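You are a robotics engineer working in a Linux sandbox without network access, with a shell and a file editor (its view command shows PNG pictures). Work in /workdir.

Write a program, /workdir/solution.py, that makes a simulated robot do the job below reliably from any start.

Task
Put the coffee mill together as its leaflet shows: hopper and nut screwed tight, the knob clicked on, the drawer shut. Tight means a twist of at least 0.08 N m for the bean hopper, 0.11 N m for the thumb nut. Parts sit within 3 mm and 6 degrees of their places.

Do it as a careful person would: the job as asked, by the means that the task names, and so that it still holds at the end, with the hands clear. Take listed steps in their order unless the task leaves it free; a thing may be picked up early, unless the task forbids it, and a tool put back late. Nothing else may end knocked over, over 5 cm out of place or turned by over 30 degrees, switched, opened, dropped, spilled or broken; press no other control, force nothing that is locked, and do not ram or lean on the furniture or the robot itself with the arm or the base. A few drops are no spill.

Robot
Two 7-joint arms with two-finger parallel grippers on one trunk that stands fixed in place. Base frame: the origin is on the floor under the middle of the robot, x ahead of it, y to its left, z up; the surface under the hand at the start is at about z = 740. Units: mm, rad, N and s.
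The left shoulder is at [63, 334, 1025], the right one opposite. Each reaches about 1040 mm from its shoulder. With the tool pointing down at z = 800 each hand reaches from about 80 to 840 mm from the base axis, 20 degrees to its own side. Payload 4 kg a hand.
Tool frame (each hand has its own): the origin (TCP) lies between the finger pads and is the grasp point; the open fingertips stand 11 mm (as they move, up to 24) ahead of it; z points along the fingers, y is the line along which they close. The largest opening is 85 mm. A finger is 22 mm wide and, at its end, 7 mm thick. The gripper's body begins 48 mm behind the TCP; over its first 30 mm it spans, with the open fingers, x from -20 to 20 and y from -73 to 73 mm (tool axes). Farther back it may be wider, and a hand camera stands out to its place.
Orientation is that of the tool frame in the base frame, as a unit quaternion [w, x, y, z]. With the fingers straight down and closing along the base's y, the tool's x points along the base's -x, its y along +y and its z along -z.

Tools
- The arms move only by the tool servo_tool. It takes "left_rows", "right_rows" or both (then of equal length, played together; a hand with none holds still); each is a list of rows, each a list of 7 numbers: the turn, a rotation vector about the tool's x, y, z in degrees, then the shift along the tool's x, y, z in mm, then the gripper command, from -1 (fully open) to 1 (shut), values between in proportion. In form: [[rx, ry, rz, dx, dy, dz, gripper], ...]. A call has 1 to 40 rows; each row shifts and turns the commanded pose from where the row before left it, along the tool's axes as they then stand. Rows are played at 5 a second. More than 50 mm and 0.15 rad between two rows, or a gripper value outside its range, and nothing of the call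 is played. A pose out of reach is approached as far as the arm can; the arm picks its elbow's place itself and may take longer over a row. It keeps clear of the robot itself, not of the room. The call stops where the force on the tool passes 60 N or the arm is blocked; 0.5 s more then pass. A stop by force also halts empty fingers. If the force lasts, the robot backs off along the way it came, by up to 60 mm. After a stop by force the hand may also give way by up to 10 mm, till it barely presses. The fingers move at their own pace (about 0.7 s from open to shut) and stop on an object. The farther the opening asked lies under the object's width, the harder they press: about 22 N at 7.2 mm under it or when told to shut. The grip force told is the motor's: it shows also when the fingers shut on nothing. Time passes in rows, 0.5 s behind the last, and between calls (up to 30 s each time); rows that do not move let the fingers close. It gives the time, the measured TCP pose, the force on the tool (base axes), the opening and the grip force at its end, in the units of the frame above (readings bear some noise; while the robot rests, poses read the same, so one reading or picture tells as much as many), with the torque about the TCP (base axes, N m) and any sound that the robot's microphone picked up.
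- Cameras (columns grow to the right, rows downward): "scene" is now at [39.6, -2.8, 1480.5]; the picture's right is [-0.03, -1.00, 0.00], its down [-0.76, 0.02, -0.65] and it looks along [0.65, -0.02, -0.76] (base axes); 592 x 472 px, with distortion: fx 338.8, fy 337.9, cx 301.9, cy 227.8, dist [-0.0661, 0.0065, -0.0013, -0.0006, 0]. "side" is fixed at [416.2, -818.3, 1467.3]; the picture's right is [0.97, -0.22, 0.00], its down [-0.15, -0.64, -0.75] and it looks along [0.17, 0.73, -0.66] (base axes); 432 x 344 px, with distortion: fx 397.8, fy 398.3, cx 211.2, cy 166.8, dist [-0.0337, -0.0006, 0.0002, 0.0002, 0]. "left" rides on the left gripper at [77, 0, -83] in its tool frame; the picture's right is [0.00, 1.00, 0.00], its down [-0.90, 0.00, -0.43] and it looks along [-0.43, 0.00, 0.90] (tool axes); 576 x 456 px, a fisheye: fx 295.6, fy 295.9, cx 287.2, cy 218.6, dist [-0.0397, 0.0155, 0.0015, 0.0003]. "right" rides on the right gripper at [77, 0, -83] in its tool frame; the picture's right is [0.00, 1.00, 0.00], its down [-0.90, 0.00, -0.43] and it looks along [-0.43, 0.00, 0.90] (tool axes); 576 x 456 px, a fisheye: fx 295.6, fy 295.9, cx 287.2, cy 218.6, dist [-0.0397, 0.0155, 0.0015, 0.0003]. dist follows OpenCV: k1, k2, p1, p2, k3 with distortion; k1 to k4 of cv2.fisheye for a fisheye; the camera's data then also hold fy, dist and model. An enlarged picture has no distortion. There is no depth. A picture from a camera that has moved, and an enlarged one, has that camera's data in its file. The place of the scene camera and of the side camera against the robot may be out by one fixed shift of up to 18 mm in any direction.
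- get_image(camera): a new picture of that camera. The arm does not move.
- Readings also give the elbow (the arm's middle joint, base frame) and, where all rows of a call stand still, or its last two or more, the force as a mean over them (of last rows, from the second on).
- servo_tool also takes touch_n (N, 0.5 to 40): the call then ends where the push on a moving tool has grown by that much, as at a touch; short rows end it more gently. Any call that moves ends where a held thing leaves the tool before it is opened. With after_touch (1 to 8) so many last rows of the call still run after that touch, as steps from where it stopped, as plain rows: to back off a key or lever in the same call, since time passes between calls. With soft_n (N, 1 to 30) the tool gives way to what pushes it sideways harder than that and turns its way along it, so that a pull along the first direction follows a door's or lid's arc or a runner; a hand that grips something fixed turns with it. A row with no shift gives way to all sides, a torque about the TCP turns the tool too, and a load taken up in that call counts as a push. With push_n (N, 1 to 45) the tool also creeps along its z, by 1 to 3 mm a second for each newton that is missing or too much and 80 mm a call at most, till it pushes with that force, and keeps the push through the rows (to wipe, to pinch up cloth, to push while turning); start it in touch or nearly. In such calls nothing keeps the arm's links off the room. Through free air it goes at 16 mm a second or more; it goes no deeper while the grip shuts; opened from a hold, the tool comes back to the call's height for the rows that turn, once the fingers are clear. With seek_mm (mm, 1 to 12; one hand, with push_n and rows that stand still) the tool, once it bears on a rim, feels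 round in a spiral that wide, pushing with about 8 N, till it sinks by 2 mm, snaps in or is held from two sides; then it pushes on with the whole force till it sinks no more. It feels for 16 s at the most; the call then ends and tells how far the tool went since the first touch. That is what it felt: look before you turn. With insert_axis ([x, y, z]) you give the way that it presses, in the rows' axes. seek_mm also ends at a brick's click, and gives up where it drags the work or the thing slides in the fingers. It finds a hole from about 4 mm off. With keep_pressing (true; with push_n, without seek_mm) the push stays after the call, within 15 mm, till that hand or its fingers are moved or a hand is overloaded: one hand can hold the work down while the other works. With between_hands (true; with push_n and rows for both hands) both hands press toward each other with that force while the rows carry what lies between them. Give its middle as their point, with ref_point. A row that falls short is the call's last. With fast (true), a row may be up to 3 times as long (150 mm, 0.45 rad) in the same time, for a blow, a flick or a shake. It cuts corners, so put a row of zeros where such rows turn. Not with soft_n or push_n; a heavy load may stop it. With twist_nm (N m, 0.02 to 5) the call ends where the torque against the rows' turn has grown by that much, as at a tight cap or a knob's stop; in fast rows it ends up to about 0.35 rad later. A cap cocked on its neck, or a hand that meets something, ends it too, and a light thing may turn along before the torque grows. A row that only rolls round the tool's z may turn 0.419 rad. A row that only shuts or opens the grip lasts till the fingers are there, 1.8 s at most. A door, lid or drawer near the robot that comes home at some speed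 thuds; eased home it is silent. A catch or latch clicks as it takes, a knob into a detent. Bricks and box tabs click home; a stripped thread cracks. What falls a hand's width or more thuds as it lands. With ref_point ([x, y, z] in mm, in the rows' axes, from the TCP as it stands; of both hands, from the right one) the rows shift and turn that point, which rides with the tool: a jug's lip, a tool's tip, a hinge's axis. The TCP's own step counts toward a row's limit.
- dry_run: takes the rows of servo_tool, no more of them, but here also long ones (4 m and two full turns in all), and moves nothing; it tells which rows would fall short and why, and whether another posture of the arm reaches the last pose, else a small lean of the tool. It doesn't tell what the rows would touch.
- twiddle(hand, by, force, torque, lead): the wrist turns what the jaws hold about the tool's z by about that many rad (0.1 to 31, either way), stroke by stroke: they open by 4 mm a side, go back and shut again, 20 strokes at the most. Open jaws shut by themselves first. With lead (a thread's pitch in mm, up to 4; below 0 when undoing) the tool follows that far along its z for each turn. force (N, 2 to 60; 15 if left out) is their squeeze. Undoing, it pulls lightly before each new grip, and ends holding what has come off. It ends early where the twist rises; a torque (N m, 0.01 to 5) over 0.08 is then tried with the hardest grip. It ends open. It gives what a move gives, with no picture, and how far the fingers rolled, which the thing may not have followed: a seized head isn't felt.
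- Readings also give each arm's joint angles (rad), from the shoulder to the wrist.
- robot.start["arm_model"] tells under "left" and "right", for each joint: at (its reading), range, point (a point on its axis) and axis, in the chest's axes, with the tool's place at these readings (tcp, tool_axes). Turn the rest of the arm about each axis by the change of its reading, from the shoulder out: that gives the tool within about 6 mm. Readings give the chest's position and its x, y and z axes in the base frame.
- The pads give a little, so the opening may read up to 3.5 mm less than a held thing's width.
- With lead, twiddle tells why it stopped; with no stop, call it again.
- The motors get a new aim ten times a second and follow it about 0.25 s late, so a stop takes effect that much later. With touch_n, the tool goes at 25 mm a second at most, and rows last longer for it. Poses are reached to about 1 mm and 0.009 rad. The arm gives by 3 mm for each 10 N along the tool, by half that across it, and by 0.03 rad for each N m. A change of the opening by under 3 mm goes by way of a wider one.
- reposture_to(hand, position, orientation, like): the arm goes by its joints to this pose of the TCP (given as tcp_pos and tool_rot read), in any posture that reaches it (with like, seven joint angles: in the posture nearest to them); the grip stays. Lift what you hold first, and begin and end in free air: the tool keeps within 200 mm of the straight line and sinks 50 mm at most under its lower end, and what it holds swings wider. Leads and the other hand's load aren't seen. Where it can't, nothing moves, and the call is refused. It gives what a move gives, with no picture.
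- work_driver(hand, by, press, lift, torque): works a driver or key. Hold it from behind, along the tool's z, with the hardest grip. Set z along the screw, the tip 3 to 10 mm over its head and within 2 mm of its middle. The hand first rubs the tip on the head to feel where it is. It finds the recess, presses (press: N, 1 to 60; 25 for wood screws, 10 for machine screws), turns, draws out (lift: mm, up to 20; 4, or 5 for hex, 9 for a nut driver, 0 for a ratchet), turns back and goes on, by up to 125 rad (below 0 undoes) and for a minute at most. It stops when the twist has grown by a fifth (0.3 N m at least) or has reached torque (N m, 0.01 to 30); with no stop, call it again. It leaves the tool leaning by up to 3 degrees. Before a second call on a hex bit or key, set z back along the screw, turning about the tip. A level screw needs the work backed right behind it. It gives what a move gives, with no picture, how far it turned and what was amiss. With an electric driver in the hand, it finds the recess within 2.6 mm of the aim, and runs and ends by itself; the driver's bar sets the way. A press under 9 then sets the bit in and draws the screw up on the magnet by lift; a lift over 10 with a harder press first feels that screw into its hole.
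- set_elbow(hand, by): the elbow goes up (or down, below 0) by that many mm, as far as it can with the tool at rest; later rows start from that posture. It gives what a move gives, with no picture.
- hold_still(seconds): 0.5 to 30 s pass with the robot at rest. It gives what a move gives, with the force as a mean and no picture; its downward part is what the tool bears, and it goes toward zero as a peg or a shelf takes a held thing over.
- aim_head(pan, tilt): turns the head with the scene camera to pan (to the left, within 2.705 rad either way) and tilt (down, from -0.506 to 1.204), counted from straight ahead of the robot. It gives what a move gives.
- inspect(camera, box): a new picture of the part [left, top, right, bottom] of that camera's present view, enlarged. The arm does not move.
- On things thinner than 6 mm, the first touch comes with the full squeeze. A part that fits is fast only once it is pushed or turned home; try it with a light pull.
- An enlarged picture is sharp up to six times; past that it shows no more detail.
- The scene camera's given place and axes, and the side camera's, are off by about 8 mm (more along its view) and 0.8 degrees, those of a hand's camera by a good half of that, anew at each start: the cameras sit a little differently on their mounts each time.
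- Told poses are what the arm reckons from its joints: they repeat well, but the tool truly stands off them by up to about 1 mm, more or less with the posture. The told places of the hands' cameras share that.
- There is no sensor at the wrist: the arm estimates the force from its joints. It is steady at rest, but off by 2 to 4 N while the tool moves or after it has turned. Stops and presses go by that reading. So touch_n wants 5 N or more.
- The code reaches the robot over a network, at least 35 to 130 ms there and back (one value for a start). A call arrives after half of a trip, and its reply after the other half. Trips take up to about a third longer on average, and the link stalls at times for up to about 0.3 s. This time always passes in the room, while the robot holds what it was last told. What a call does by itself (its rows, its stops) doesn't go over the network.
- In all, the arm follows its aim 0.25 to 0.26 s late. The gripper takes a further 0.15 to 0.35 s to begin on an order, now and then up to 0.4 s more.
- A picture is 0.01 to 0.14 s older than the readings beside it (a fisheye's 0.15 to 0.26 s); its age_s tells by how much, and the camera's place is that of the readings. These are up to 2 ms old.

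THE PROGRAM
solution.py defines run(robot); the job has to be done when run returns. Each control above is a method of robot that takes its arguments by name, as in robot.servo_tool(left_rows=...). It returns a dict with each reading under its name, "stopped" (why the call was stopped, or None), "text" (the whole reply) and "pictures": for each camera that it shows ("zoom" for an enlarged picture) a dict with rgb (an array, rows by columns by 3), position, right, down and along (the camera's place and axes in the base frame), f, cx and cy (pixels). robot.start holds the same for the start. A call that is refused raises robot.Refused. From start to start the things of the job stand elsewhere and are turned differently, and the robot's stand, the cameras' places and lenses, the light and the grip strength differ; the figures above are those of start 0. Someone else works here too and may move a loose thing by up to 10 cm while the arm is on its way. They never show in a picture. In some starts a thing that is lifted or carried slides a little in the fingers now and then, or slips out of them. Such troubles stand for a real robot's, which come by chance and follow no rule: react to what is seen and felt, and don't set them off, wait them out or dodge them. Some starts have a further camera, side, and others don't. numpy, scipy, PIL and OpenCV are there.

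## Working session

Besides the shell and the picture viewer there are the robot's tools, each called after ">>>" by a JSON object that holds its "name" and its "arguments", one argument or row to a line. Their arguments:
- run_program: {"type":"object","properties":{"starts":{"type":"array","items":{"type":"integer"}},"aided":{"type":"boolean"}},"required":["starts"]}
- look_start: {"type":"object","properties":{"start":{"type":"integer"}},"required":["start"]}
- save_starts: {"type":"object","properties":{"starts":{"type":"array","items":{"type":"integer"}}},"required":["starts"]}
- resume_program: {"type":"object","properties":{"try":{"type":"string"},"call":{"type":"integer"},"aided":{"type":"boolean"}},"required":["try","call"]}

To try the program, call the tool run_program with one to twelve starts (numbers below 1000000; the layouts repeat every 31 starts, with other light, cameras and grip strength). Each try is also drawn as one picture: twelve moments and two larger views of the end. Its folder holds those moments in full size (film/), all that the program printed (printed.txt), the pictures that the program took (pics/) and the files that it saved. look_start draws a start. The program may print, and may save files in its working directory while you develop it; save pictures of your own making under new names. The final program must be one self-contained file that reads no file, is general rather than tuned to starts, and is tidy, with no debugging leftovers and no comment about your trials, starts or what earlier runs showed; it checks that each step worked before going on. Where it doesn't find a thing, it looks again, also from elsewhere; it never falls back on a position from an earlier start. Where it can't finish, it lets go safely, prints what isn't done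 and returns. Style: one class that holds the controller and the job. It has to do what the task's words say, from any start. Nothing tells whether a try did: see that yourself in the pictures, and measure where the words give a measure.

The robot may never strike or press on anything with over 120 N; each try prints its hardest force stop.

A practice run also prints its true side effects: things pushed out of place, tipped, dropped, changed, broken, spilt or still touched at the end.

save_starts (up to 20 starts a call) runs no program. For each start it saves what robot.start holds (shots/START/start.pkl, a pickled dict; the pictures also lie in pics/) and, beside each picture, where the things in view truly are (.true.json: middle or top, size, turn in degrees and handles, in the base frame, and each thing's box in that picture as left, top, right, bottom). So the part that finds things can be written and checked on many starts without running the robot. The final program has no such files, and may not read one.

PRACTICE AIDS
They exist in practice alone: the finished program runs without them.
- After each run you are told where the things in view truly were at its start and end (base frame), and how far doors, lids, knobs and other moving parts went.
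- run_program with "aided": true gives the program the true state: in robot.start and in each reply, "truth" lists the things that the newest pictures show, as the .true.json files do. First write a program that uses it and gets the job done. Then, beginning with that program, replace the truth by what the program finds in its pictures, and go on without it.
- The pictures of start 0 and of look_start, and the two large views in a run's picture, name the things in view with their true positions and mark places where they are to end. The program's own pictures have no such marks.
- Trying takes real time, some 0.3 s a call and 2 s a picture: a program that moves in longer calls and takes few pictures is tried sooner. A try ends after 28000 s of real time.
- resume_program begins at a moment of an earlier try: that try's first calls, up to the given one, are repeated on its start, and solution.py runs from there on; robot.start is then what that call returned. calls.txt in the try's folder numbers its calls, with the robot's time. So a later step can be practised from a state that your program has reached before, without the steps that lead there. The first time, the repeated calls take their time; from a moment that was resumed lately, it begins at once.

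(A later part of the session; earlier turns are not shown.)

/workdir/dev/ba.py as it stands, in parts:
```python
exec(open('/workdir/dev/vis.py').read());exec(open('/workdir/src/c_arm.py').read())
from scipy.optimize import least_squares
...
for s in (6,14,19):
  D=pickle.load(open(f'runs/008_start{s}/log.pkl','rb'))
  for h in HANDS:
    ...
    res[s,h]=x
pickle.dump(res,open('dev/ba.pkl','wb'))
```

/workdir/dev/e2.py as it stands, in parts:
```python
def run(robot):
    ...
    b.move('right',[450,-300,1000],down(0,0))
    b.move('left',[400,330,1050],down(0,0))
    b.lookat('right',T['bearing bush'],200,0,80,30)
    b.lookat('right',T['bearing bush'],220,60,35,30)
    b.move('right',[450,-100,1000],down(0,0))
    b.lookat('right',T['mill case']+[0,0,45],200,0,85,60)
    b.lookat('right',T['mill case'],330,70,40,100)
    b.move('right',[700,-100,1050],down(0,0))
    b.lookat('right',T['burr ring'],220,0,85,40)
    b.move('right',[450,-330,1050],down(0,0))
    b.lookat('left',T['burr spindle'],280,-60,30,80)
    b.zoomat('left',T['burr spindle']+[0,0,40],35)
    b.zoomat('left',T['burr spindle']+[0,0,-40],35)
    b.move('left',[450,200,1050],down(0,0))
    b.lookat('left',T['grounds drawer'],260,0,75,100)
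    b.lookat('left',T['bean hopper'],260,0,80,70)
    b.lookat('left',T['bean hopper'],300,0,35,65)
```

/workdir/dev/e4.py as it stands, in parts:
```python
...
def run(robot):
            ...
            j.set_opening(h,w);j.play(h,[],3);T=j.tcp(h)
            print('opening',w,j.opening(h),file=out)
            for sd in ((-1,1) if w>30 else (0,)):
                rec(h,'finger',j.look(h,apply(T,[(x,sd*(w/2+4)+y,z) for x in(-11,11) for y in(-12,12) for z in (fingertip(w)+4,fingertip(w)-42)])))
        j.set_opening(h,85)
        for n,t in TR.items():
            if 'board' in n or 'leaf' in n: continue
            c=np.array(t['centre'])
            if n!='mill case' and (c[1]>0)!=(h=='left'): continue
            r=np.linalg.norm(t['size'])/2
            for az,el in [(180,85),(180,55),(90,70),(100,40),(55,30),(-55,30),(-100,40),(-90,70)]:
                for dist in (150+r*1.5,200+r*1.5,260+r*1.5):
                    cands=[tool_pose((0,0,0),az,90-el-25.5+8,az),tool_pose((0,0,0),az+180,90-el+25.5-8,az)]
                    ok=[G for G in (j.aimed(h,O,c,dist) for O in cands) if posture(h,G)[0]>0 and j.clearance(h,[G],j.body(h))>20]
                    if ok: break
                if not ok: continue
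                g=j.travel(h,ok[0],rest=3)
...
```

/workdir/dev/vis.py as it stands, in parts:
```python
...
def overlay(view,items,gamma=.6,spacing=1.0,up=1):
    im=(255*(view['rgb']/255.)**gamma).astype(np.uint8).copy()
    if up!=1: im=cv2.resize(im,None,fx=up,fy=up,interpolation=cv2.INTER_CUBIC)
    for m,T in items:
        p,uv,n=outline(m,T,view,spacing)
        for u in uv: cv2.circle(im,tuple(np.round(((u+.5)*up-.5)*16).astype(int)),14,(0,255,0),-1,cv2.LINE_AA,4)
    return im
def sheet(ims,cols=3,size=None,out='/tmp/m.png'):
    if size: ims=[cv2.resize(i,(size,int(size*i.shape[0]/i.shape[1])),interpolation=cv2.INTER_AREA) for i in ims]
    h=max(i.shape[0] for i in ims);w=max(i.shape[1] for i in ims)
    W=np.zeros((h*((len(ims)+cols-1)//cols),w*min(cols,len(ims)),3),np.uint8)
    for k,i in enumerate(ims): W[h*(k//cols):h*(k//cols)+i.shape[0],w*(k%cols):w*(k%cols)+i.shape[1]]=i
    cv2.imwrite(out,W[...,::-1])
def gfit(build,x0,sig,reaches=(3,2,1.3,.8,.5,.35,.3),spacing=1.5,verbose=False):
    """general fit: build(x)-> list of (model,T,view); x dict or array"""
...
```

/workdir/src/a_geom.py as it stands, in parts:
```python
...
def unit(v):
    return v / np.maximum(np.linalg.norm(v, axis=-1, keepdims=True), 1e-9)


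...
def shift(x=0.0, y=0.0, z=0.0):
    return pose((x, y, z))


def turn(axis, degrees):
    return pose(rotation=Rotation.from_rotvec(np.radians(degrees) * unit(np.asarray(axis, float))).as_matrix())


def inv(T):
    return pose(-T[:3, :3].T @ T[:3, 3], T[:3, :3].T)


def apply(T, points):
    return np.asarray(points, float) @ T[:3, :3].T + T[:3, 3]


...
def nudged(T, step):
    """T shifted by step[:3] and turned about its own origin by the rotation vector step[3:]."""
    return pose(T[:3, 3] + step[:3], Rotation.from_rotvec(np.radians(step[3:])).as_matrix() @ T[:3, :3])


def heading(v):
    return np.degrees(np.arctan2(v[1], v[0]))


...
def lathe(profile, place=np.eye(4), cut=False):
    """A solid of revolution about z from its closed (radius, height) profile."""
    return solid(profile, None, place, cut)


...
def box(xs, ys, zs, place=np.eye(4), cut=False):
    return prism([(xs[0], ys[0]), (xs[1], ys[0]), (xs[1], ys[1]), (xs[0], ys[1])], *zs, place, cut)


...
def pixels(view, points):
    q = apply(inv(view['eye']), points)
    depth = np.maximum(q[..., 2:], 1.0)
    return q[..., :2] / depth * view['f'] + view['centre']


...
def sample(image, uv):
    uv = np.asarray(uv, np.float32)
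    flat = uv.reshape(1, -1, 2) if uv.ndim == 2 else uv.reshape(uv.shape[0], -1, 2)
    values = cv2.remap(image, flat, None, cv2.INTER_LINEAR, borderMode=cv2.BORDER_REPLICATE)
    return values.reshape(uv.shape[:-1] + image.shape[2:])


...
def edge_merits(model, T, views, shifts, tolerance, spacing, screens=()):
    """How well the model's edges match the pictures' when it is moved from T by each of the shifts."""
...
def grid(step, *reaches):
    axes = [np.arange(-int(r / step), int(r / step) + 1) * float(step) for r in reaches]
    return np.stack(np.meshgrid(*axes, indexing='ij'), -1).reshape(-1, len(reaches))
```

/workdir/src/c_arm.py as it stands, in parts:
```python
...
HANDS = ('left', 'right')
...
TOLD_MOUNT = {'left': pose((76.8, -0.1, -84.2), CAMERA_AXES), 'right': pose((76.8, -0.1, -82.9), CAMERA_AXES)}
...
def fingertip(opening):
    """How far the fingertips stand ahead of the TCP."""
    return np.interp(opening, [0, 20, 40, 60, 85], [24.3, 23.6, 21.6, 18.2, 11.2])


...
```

View /tmp/m.png

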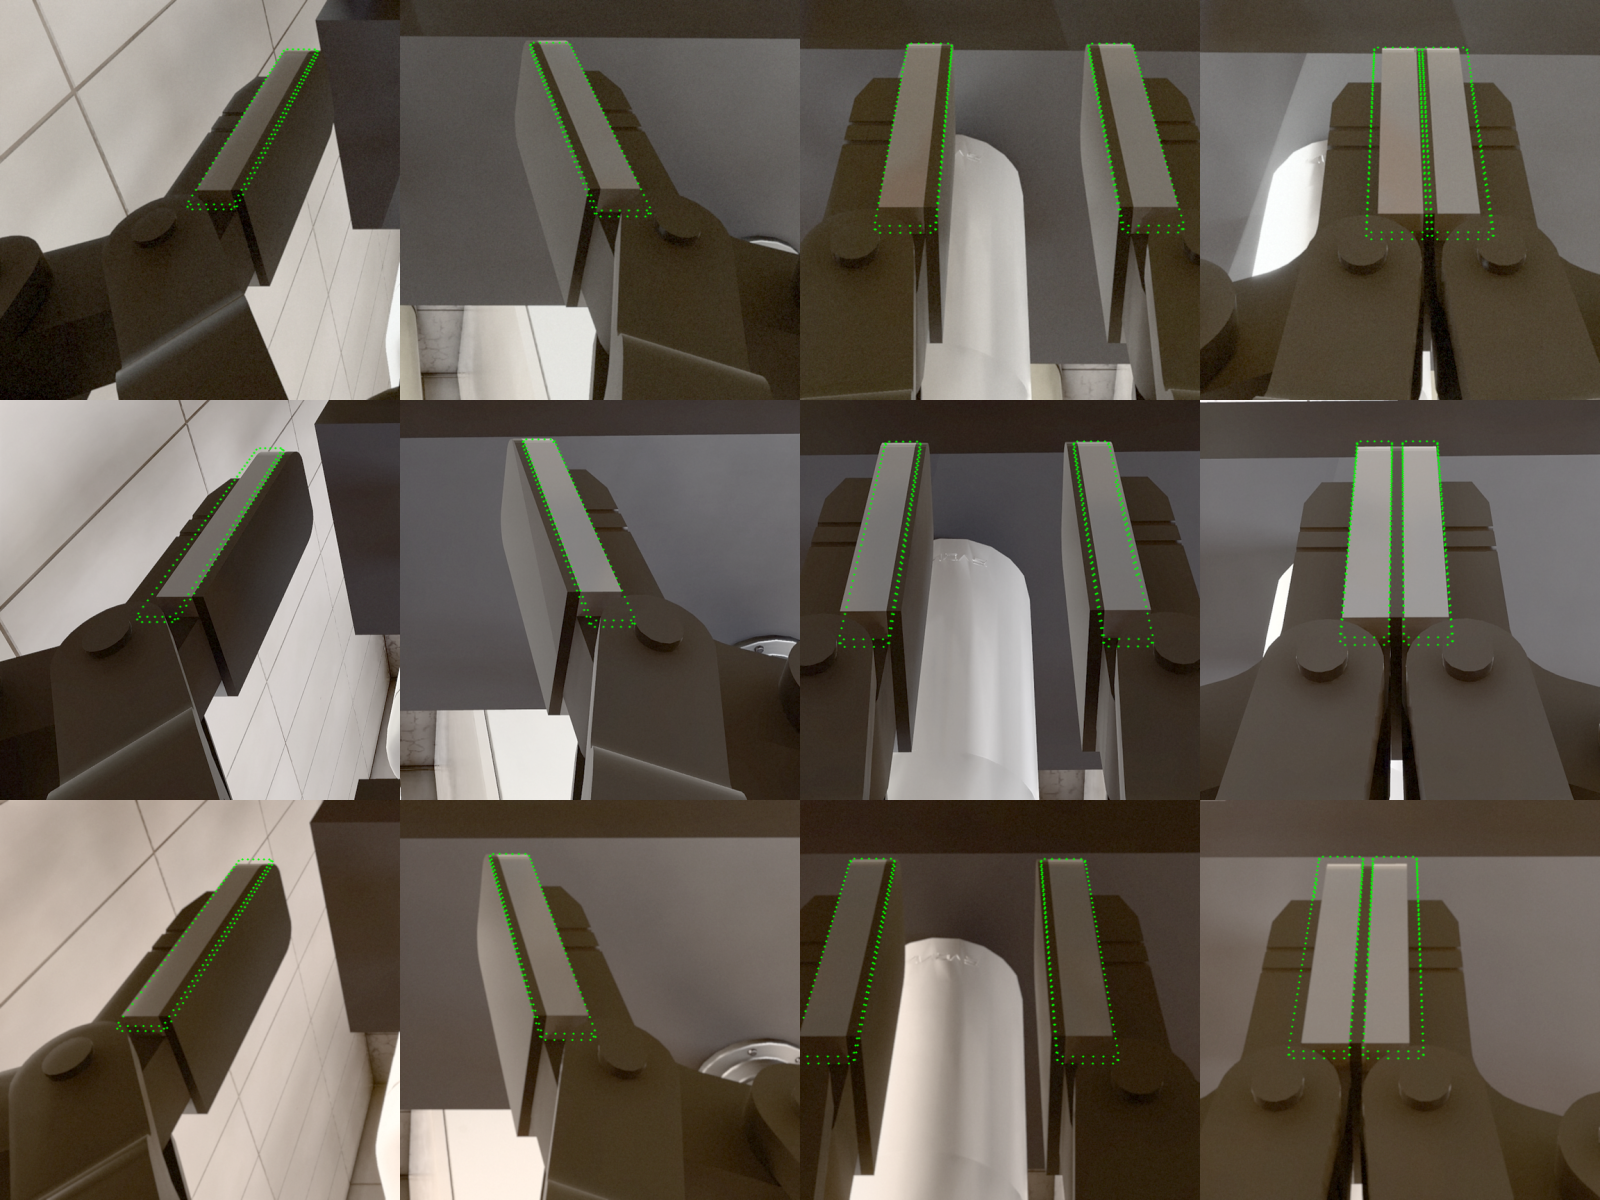

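```bash
cd /workdir; cat > /tmp/a.py <<'E'
exec(open('dev/vis.py').read());exec(open('src/c_arm.py').read())
from functools import lru_cache
@lru_cache(None)
def pads(w,tip,a=0.9,b=6.2,L=33.5):
    return [box((10.99,11),sorted((s*(w/2+a),s*(w/2+b))),(tip-L,tip)) for s in(-1,1)]
ims=[];res={}
for s in (6,14,19):
  D=pickle.load(open(f'runs/008_start{s}/log.pkl','rb'))
  for h in HANDS:
    E=[e for e in D['log'] if e['h']==h and e['tag']=='finger'];V=[dict(e['v'],eye=TOLD_MOUNT[h]) for e in E];W=[85,85,50.4,50.4,20.3,0]
    t=time.time();G=grid(1,12,12,12)
    m=sum(edge_merits(pads(w,fingertip(w)),np.eye(4),[v],G,.6,3) for v,w in zip(V,W));g=G[m.argmax()]
    def build(x): return [(pads(w+dw,fingertip(w)+dz,*x[6:9]),np.eye(4),dict(v,eye=nudged(TOLD_MOUNT[h],x[:6]))) for v,w,dz,dw in zip(V,W,[0,0,x[9],x[9],x[10],x[11]],[0,0,x[12],x[12],x[13],x[14]])]
    x,sd,sh=gfit(build,[*-g,0,0,0,.9,6.2,33.5,0,0,0,0,0,0],[3,3,3,.5,.5,.5,1,1,2,1,1,1,.3,.3,.3],reaches=(1.5,1.5,1,1,.7,.5,.3,.2,.15),spacing=1.2)
    print(s,h,-g,x,round(sh,2),round(time.time()-t,1));res[s,h]=x[:6]
    if h=='left' and s==19: ims+=[overlay(v,[(m,T)]) for m,T,v in [build(x)[i] for i in(0,3,4,5)]]
print(sd)
pickle.dump(res,open('dev/ba.pkl','wb'))
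for n in ['mill case','grounds drawer','burr ring','burr spindle','bean hopper','crank']:
    L=[e for e in D['log'] if e['tag']==n];print(n,len(L))
    if n=='mill case':
        ims+=[overlay(e['v'],[]) for e in L[:8]]
sheet(ims,4,400)
E
python3 /tmp/a.py
```

```text
6 left [-1. -3.  6.] [-1.49 -3.65  5.9  -0.33  0.14 -0.26  0.95  5.97 33.7   1.25  0.67 -0.28  0.23  0.84 -0.71] 0.91 1.2
6 right [ 3. -5. 11.] [ 2.13 -4.7  11.17 -0.26  0.21  0.13  0.93  5.95 33.82  1.24  0.64 -0.32  0.2   0.79 -0.67] 0.92 1.1
14 left [-3.  1.  8.] [-3.77  0.87  8.6  -0.07  0.27  0.27  0.96  5.96 33.64  1.25  0.66 -0.27  0.2   0.78 -0.66] 0.93 1.0
14 right [ 5. -1. -6.] [ 4.3  -0.5  -5.03  0.44  0.04 -0.24  0.92  5.97 33.82  1.21  0.66 -0.29  0.18  0.74 -0.63] 0.91 1.0
19 left [-1.  5. 10.] [-1.79  4.7  10.23 -0.09  0.22 -0.02  0.94  5.98 33.76  1.27  0.68 -0.28  0.19  0.77 -0.65] 0.9 1.0
19 right [-1. -3.  5.] [-1.17 -1.98  5.65  0.47  0.04  0.29  0.96  5.94 33.61  1.23  0.65 -0.32  0.17  0.73 -0.61] 0.95 1.0
[0.24 0.13 0.37 0.06 0.14 0.05 0.12 0.13 0.18 0.11 0.12 0.12 0.1  0.17 0.23]
mill case 9
grounds drawer 5
burr ring 8
burr spindle 8
bean hopper 6
crank 7
```

View /tmp/m.png

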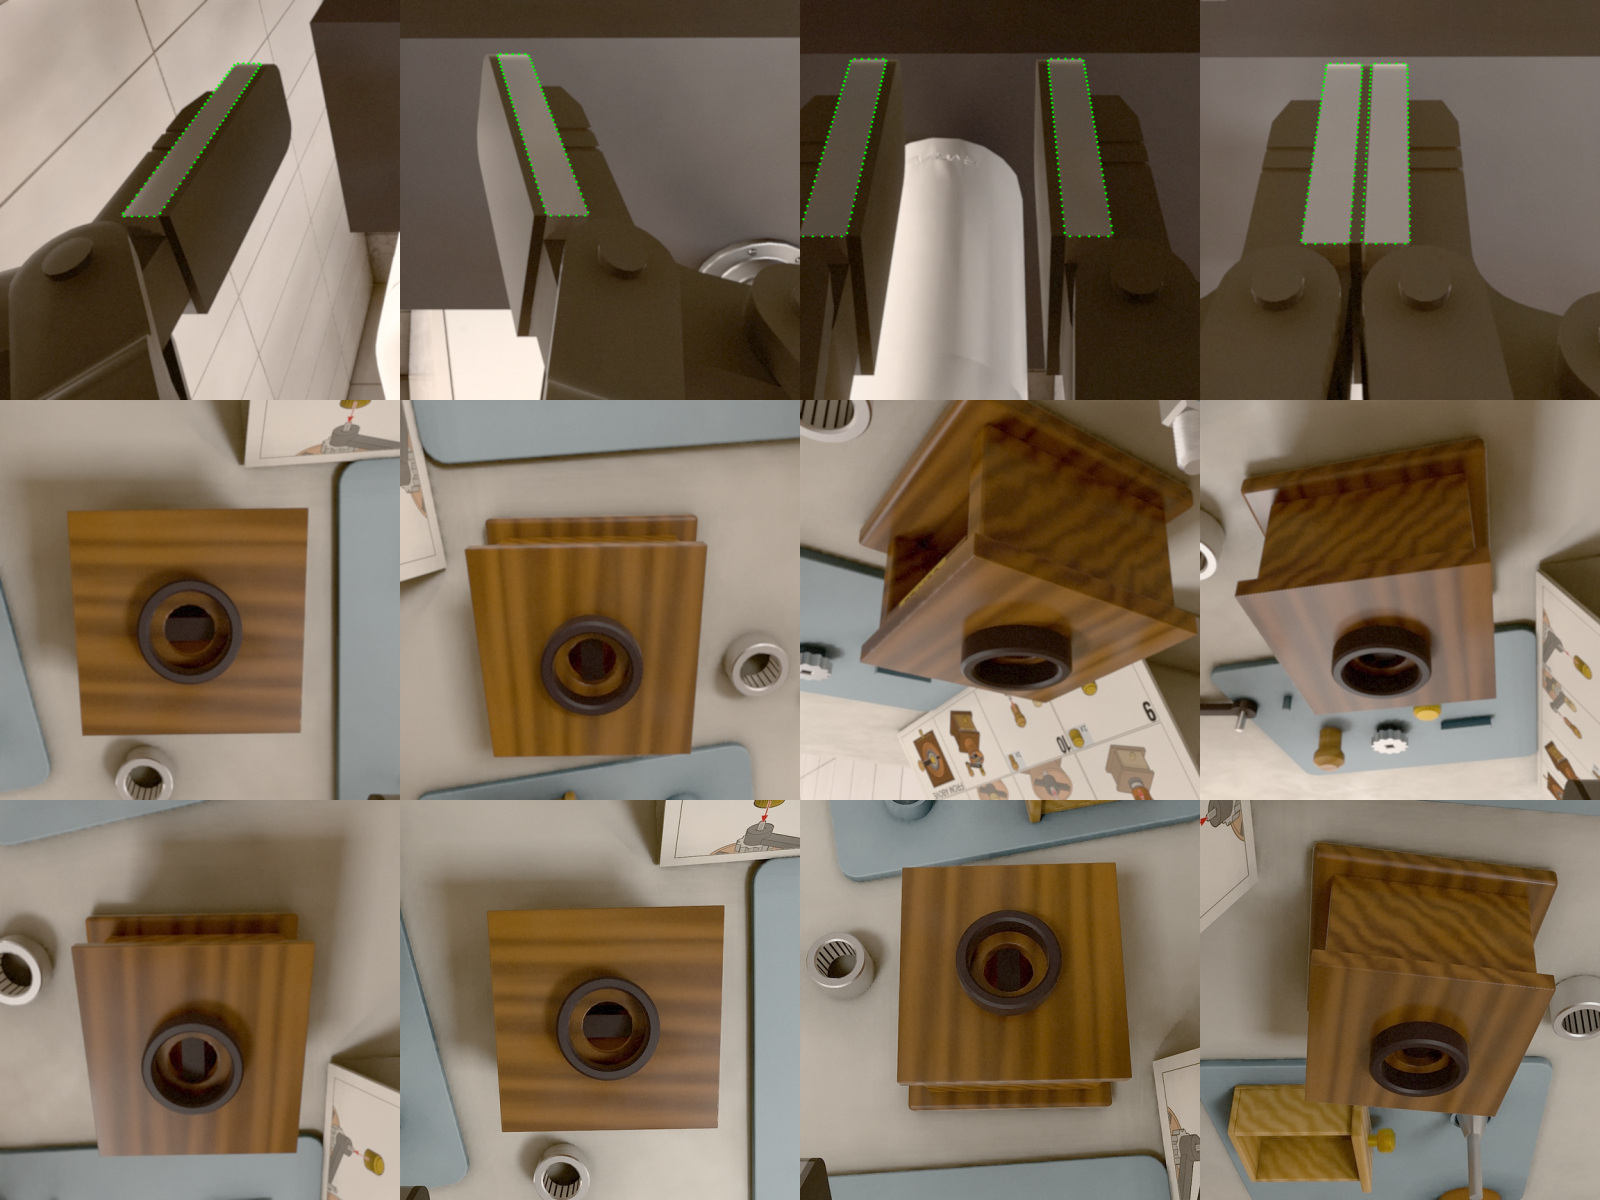

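```bash
cd /workdir; cat >> dev/vis.py <<'E'
exec(open('/workdir/src/c_arm.py').read())
from functools import lru_cache
def dataset(name,corr=np.zeros(6),starts=(6,14,19)):
    cal=pickle.load(open('/workdir/dev/ba.pkl','rb'));out=[]
    for s in starts:
        D=pickle.load(open(f'/workdir/runs/008_start{s}/log.pkl','rb'))
        for h in HANDS:
            M=nudged(nudged(TOLD_MOUNT[h],cal[s,h]),corr)
            V=[dict(e['v'],eye=e['v']['tool']@M,mount=M) for e in D['log'] if e['h']==h and e['tag']==name]
            if V: out.append((s,h,D['truth'][name],V))
    return out
def rect(view,T,us,vs,res=8,gamma=.6,gridmm=5):
    "picture mapped on the xy plane of T"
    u=np.arange(us[0],us[1],1/res);v=np.arange(vs[1],vs[0],-1/res);P=np.dstack([*np.meshgrid(u,v),np.zeros((len(v),len(u)))])
    im=sample(view['rgb'],pixels(view,apply(T,P)));im=(255*(im/255.)**gamma).astype(np.uint8).copy()
    for a in range(int(np.ceil(us[0]/gridmm))*gridmm,int(us[1]),gridmm):
        for b in range(int(np.ceil(vs[0]/gridmm))*gridmm,int(vs[1]),gridmm):
            p=(int((a-us[0])*res),int((vs[1]-b)*res));cv2.circle(im,p,1,(255,0,0) if a and b else (0,255,255),-1)
        if a%(2*gridmm)==0: cv2.putText(im,str(a),(int((a-us[0])*res)-6,im.shape[0]-4),0,.35,(255,255,0))
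    for b in range(int(np.ceil(vs[0]/gridmm/2))*gridmm*2,int(vs[1]),2*gridmm): cv2.putText(im,str(b),(0,int((vs[1]-b)*res)+4),0,.35,(255,255,0))
    return im
def sideplane(view,T):
    e=apply(inv(T),view['eye'][:3,3]);return T@turn(Z,heading(e)+90)@turn(X,90)
E
cat > /tmp/a.py <<'E'
exec(open('dev/vis.py').read())
@lru_cache(None)
def case(a,zt,ro):
    return [box((-a,a),(-a,a),(zt-.01,zt))]
S=dataset('mill case')
def build(x):
    o=[]
    for i,(s,h,t,V) in enumerate(S):
        p=x[8+4*i:12+4*i];T=shift(*(np.array([*t['centre'][:2],740])+p[:3]))@turn(Z,t['yaw']+p[3])
        o+=[(case(x[6],x[7],0),T,dict(v,eye=v['tool']@nudged(v['mount'],x[:6]))) for v in V]
    return o
x,sd,sh=gfit(build,[0,0,-5,0,0,0,60,86]+[0]*24,[5,2,5,.5,.5,.5,2,2]+[1,1,.5,.5]*6,reaches=(4,3,2,1.3,.8,.5,.35),spacing=6)
print(x[:8],sd[:8],sh);print(x[8:].reshape(-1,4))
pickle.dump(x[:6],open('dev/corr.pkl','wb'))
B=build(x);ims=[]
for m,T,v in B:
    e=apply(inv(T),v['eye'][:3,3])
    if e[2]<250 and e[1]<-150 and len(ims)<2: ims.append(rect(v,T@shift(y=-52)@turn(X,90),(-70,70),(-10,105),4))
for m,T,v in B:
    e=apply(inv(T),v['eye'][:3,3])
    if e[2]<230 and len(ims)<4: ims.append(rect(v,sideplane(v,T),(-35,35),(65,120),8))
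m,T,v=B[0]
ims.append(rect(v,T@shift(z=98),(-35,35),(-29,29),8));ims.append(rect(v,T@shift(z=86),(-35,35),(-29,29),8))
sheet(ims,3)
E
time python3 /tmp/a.py
```

```text
[ 1.39 -0.08 -5.17 -0.04 -0.1  -0.01 60.69 85.17] [0.58 0.44 1.62 0.07 0.04 0.09 0.34 0.3 ] 0.4862127880062239
[[ 0.22 -0.34 -0.25  0.09]
 [ 0.13 -0.29 -0.02  0.26]
 [ 0.74  1.15  0.55  0.29]
 [ 0.13  0.93 -0.36  0.27]
 [ 0.19  0.8  -0.18  0.12]
 [ 0.33  1.35  0.2   0.08]]
real	0m2.433s
user	0m3.124s
sys	0m0.239s
```

View /tmp/m.png

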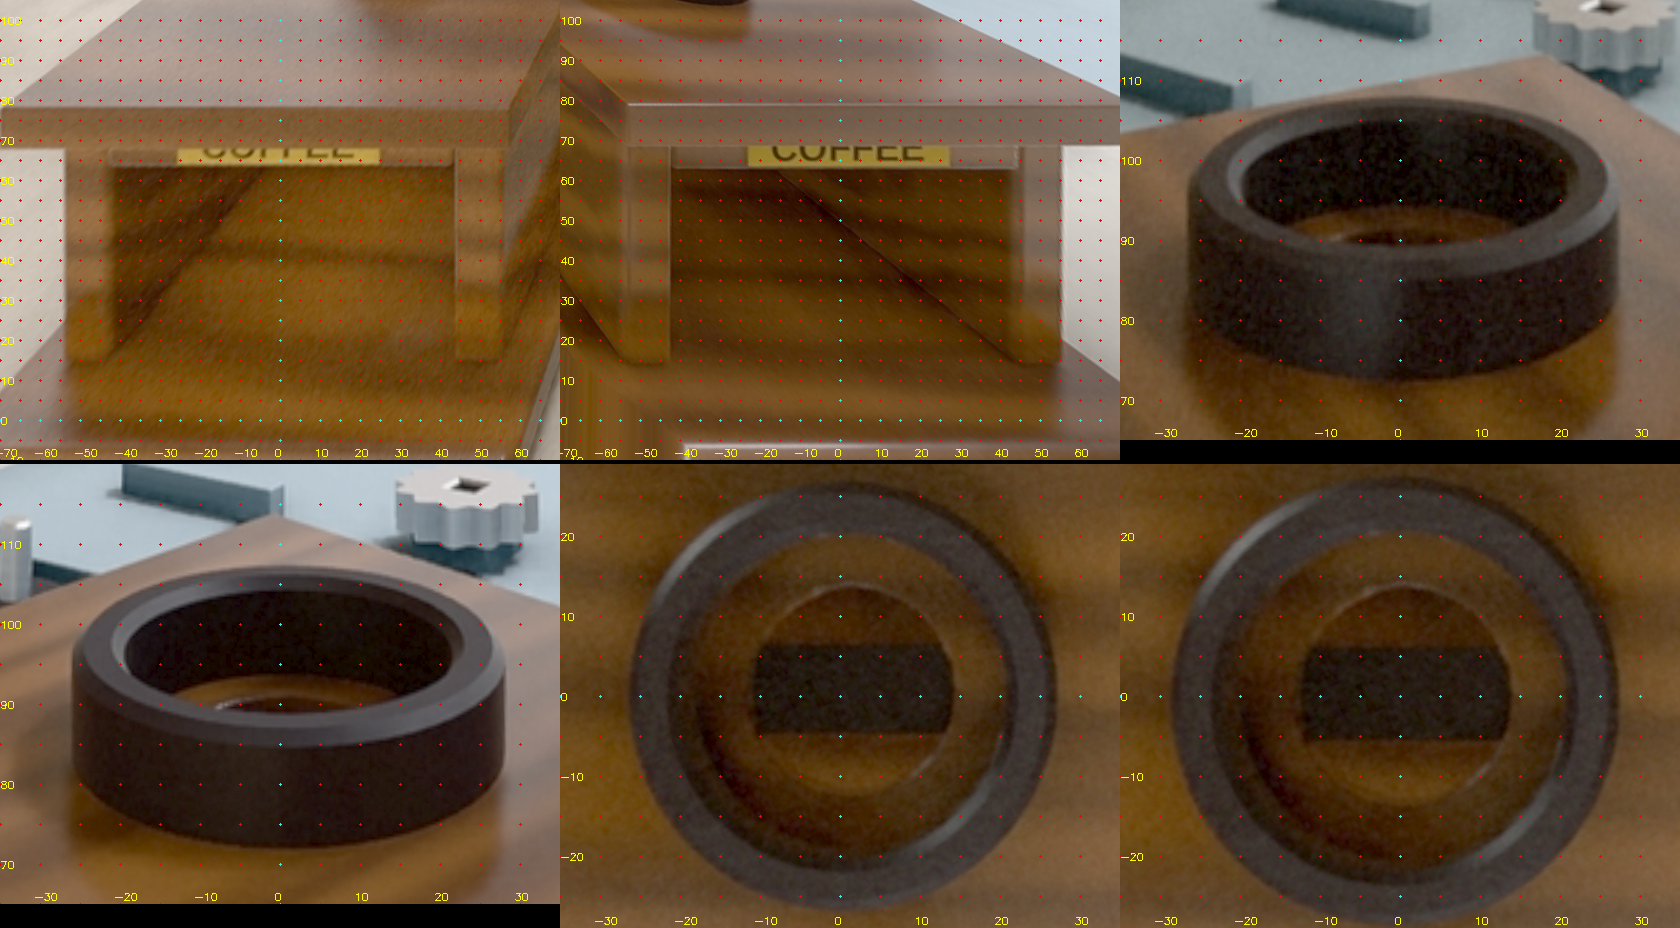

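```bash
cd /workdir; cat > /tmp/a.py <<'E'
exec(open('dev/vis.py').read())
@lru_cache(None)
def case(a,y0,y1,zt,ro,rc,ri,zc):
    return [box((-a,a),(y0,y1),(zt-.01,zt)),lathe([(ri,zt),(ro,zt),(ro,zc-(ro-rc)),(rc,zc),(ri+.9,zc),(ri,zc-.9)])]
S=dataset('mill case')
def build(x):
    o=[]
    for i,(s,h,t,V) in enumerate(S):
        p=x[14+4*i:18+4*i];T=shift(*(np.array([*t['centre'][:2],740])+p[:3]))@turn(Z,t['yaw']+p[3])
        o+=[(case(*x[6:14]),T,dict(v,eye=v['tool']@nudged(v['mount'],x[:6]))) for v in V]
    return o
x,sd,sh=gfit(build,[1,0,-5,0,0,0,61,-61,59,86,27.3,26,20.7,98]+[0]*24,[5,2,5,.5,.5,.5,2,3,3,2,1,1,1,.3]+[1,1,.5,.5]*6,reaches=(4,3,3,2,2,1.3,.8,.5,.35,.3),spacing=5)
print(x[:14],sd[:14],sh,sep='\n');print(x[14:].reshape(-1,4))
pickle.dump(x[:6],open('dev/corr.pkl','wb'))
B=build(x)
sheet([overlay(v,[(m,T)],spacing=3) for m,T,v in B[:24:4]],3,500)
E
time python3 /tmp/a.py
```

```text
[  1.12   0.11  -5.33   0.02  -0.08  -0.05  60.63 -57.64  60.73  85.28  26.85  25.45  20.62  98.36]
[0.28 0.16 0.78 0.03 0.02 0.04 0.16 0.16 0.16 0.18 0.08 0.08 0.06 0.2 ]
0.5386662972029398
[[ 0.19 -0.35 -0.12  0.16]
 [ 0.02 -0.38  0.2   0.35]
 [ 0.5   1.19  0.76  0.33]
 [ 0.63  0.77 -0.13  0.25]
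 [ 0.25  0.86  0.04  0.13]
 [-0.8   1.53  0.22  0.27]]
real	0m8.781s
user	0m9.812s
sys	0m0.268s
```

View /tmp/m.png

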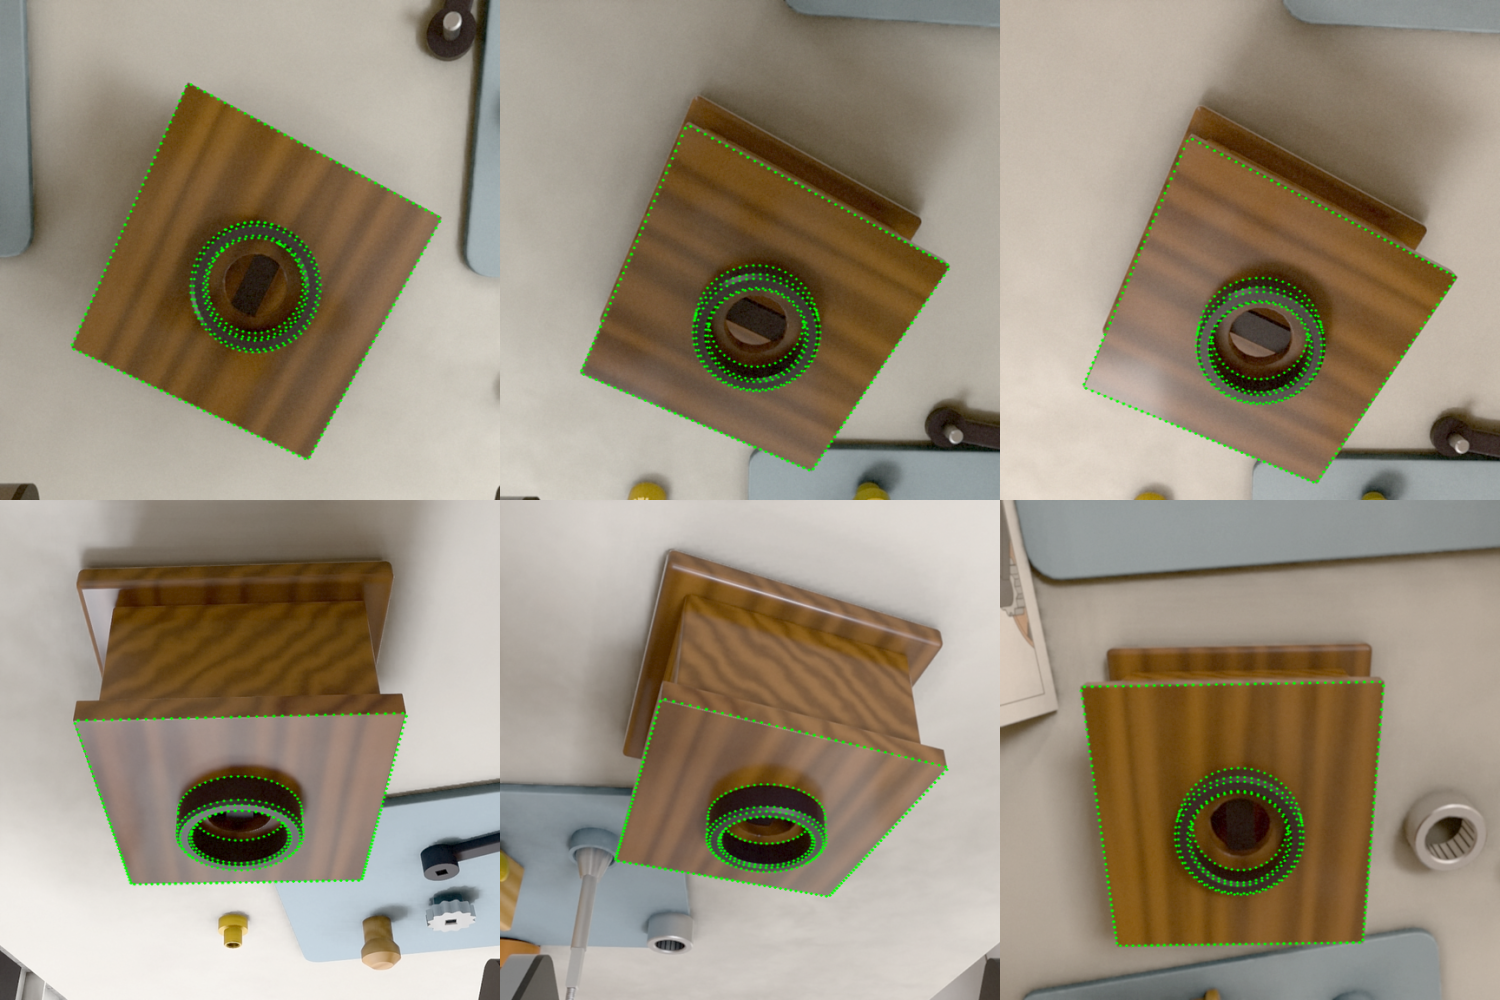

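```bash
cd /workdir; cat > /tmp/a.py <<'E'
exec(open('dev/vis.py').read())
corr=pickle.load(open('dev/corr.pkl','rb'));ims=[]
def low(name,s0):
    s,h,t,V=[d for d in dataset(name,corr) if d[0]==s0][0]
    T=shift(*t['centre'][:2],t['foot_top_z'][0])@turn(Z,t['yaw'])
    return T,sorted(V,key=lambda v:unit(v['eye'][:3,3]-t['centre'])[2])
for n,s,w,hh,res in [('burr ring',19,25,38,8),('bearing bush',19,20,30,10),('thumb nut',19,20,30,10),('crank knob',19,25,48,8)]:
    T,V=low(n,s);ims.append(rect(V[0],sideplane(V[0],T),(-w,w),(hh-2*w,hh),res))
for n,s,w,hh,res in [('burr ring',19,25,24,8),('bearing bush',19,20,23,10),('grind setter',19,25,10,8)]:
    T,V=low(n,s);ims.append(rect(V[-1],T@shift(z=hh),(-w,w),(-w,w),res))
T,V=low('bearing bush',14);ims.append(rect(V[0],sideplane(V[0],T),(-20,20),(-10,30),10))
T,V=low('bean hopper',19);ims.append(rect(V[0],sideplane(V[0],T),(-50,50),(-15,85),4));ims.append(rect(V[-1],T@shift(z=62),(-50,50),(-50,50),4))
T,V=low('burr spindle',19);ims.append(rect(V[0],sideplane(V[0],T),(-25,25),(75,125),8));ims.append(rect(V[0],sideplane(V[0],T),(-25,25),(-10,40),8))
T,V=low('crank',14);ims.append(np.vstack([rect(V[-1],T@shift(z=10),(-57,57),(-25,25),3.5),rect(max(V[:4],key=lambda v:abs(unit(apply(inv(T),v['eye'][:3,3]))[1])),T@turn(X,90),(-57,57),(-15,40),3.5)]))
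T,V=low('grounds drawer',19);ims.append(rect(V[-1],T@shift(z=44),(-66,66),(-66,66),3))
for v in V[:2]: ims.append(cv2.resize(overlay(v,[]),(400,400)))
sheet(ims,4)
E
time python3 /tmp/a.py
```

```text
real	0m1.273s
user	0m0.874s
sys	0m0.608s
```

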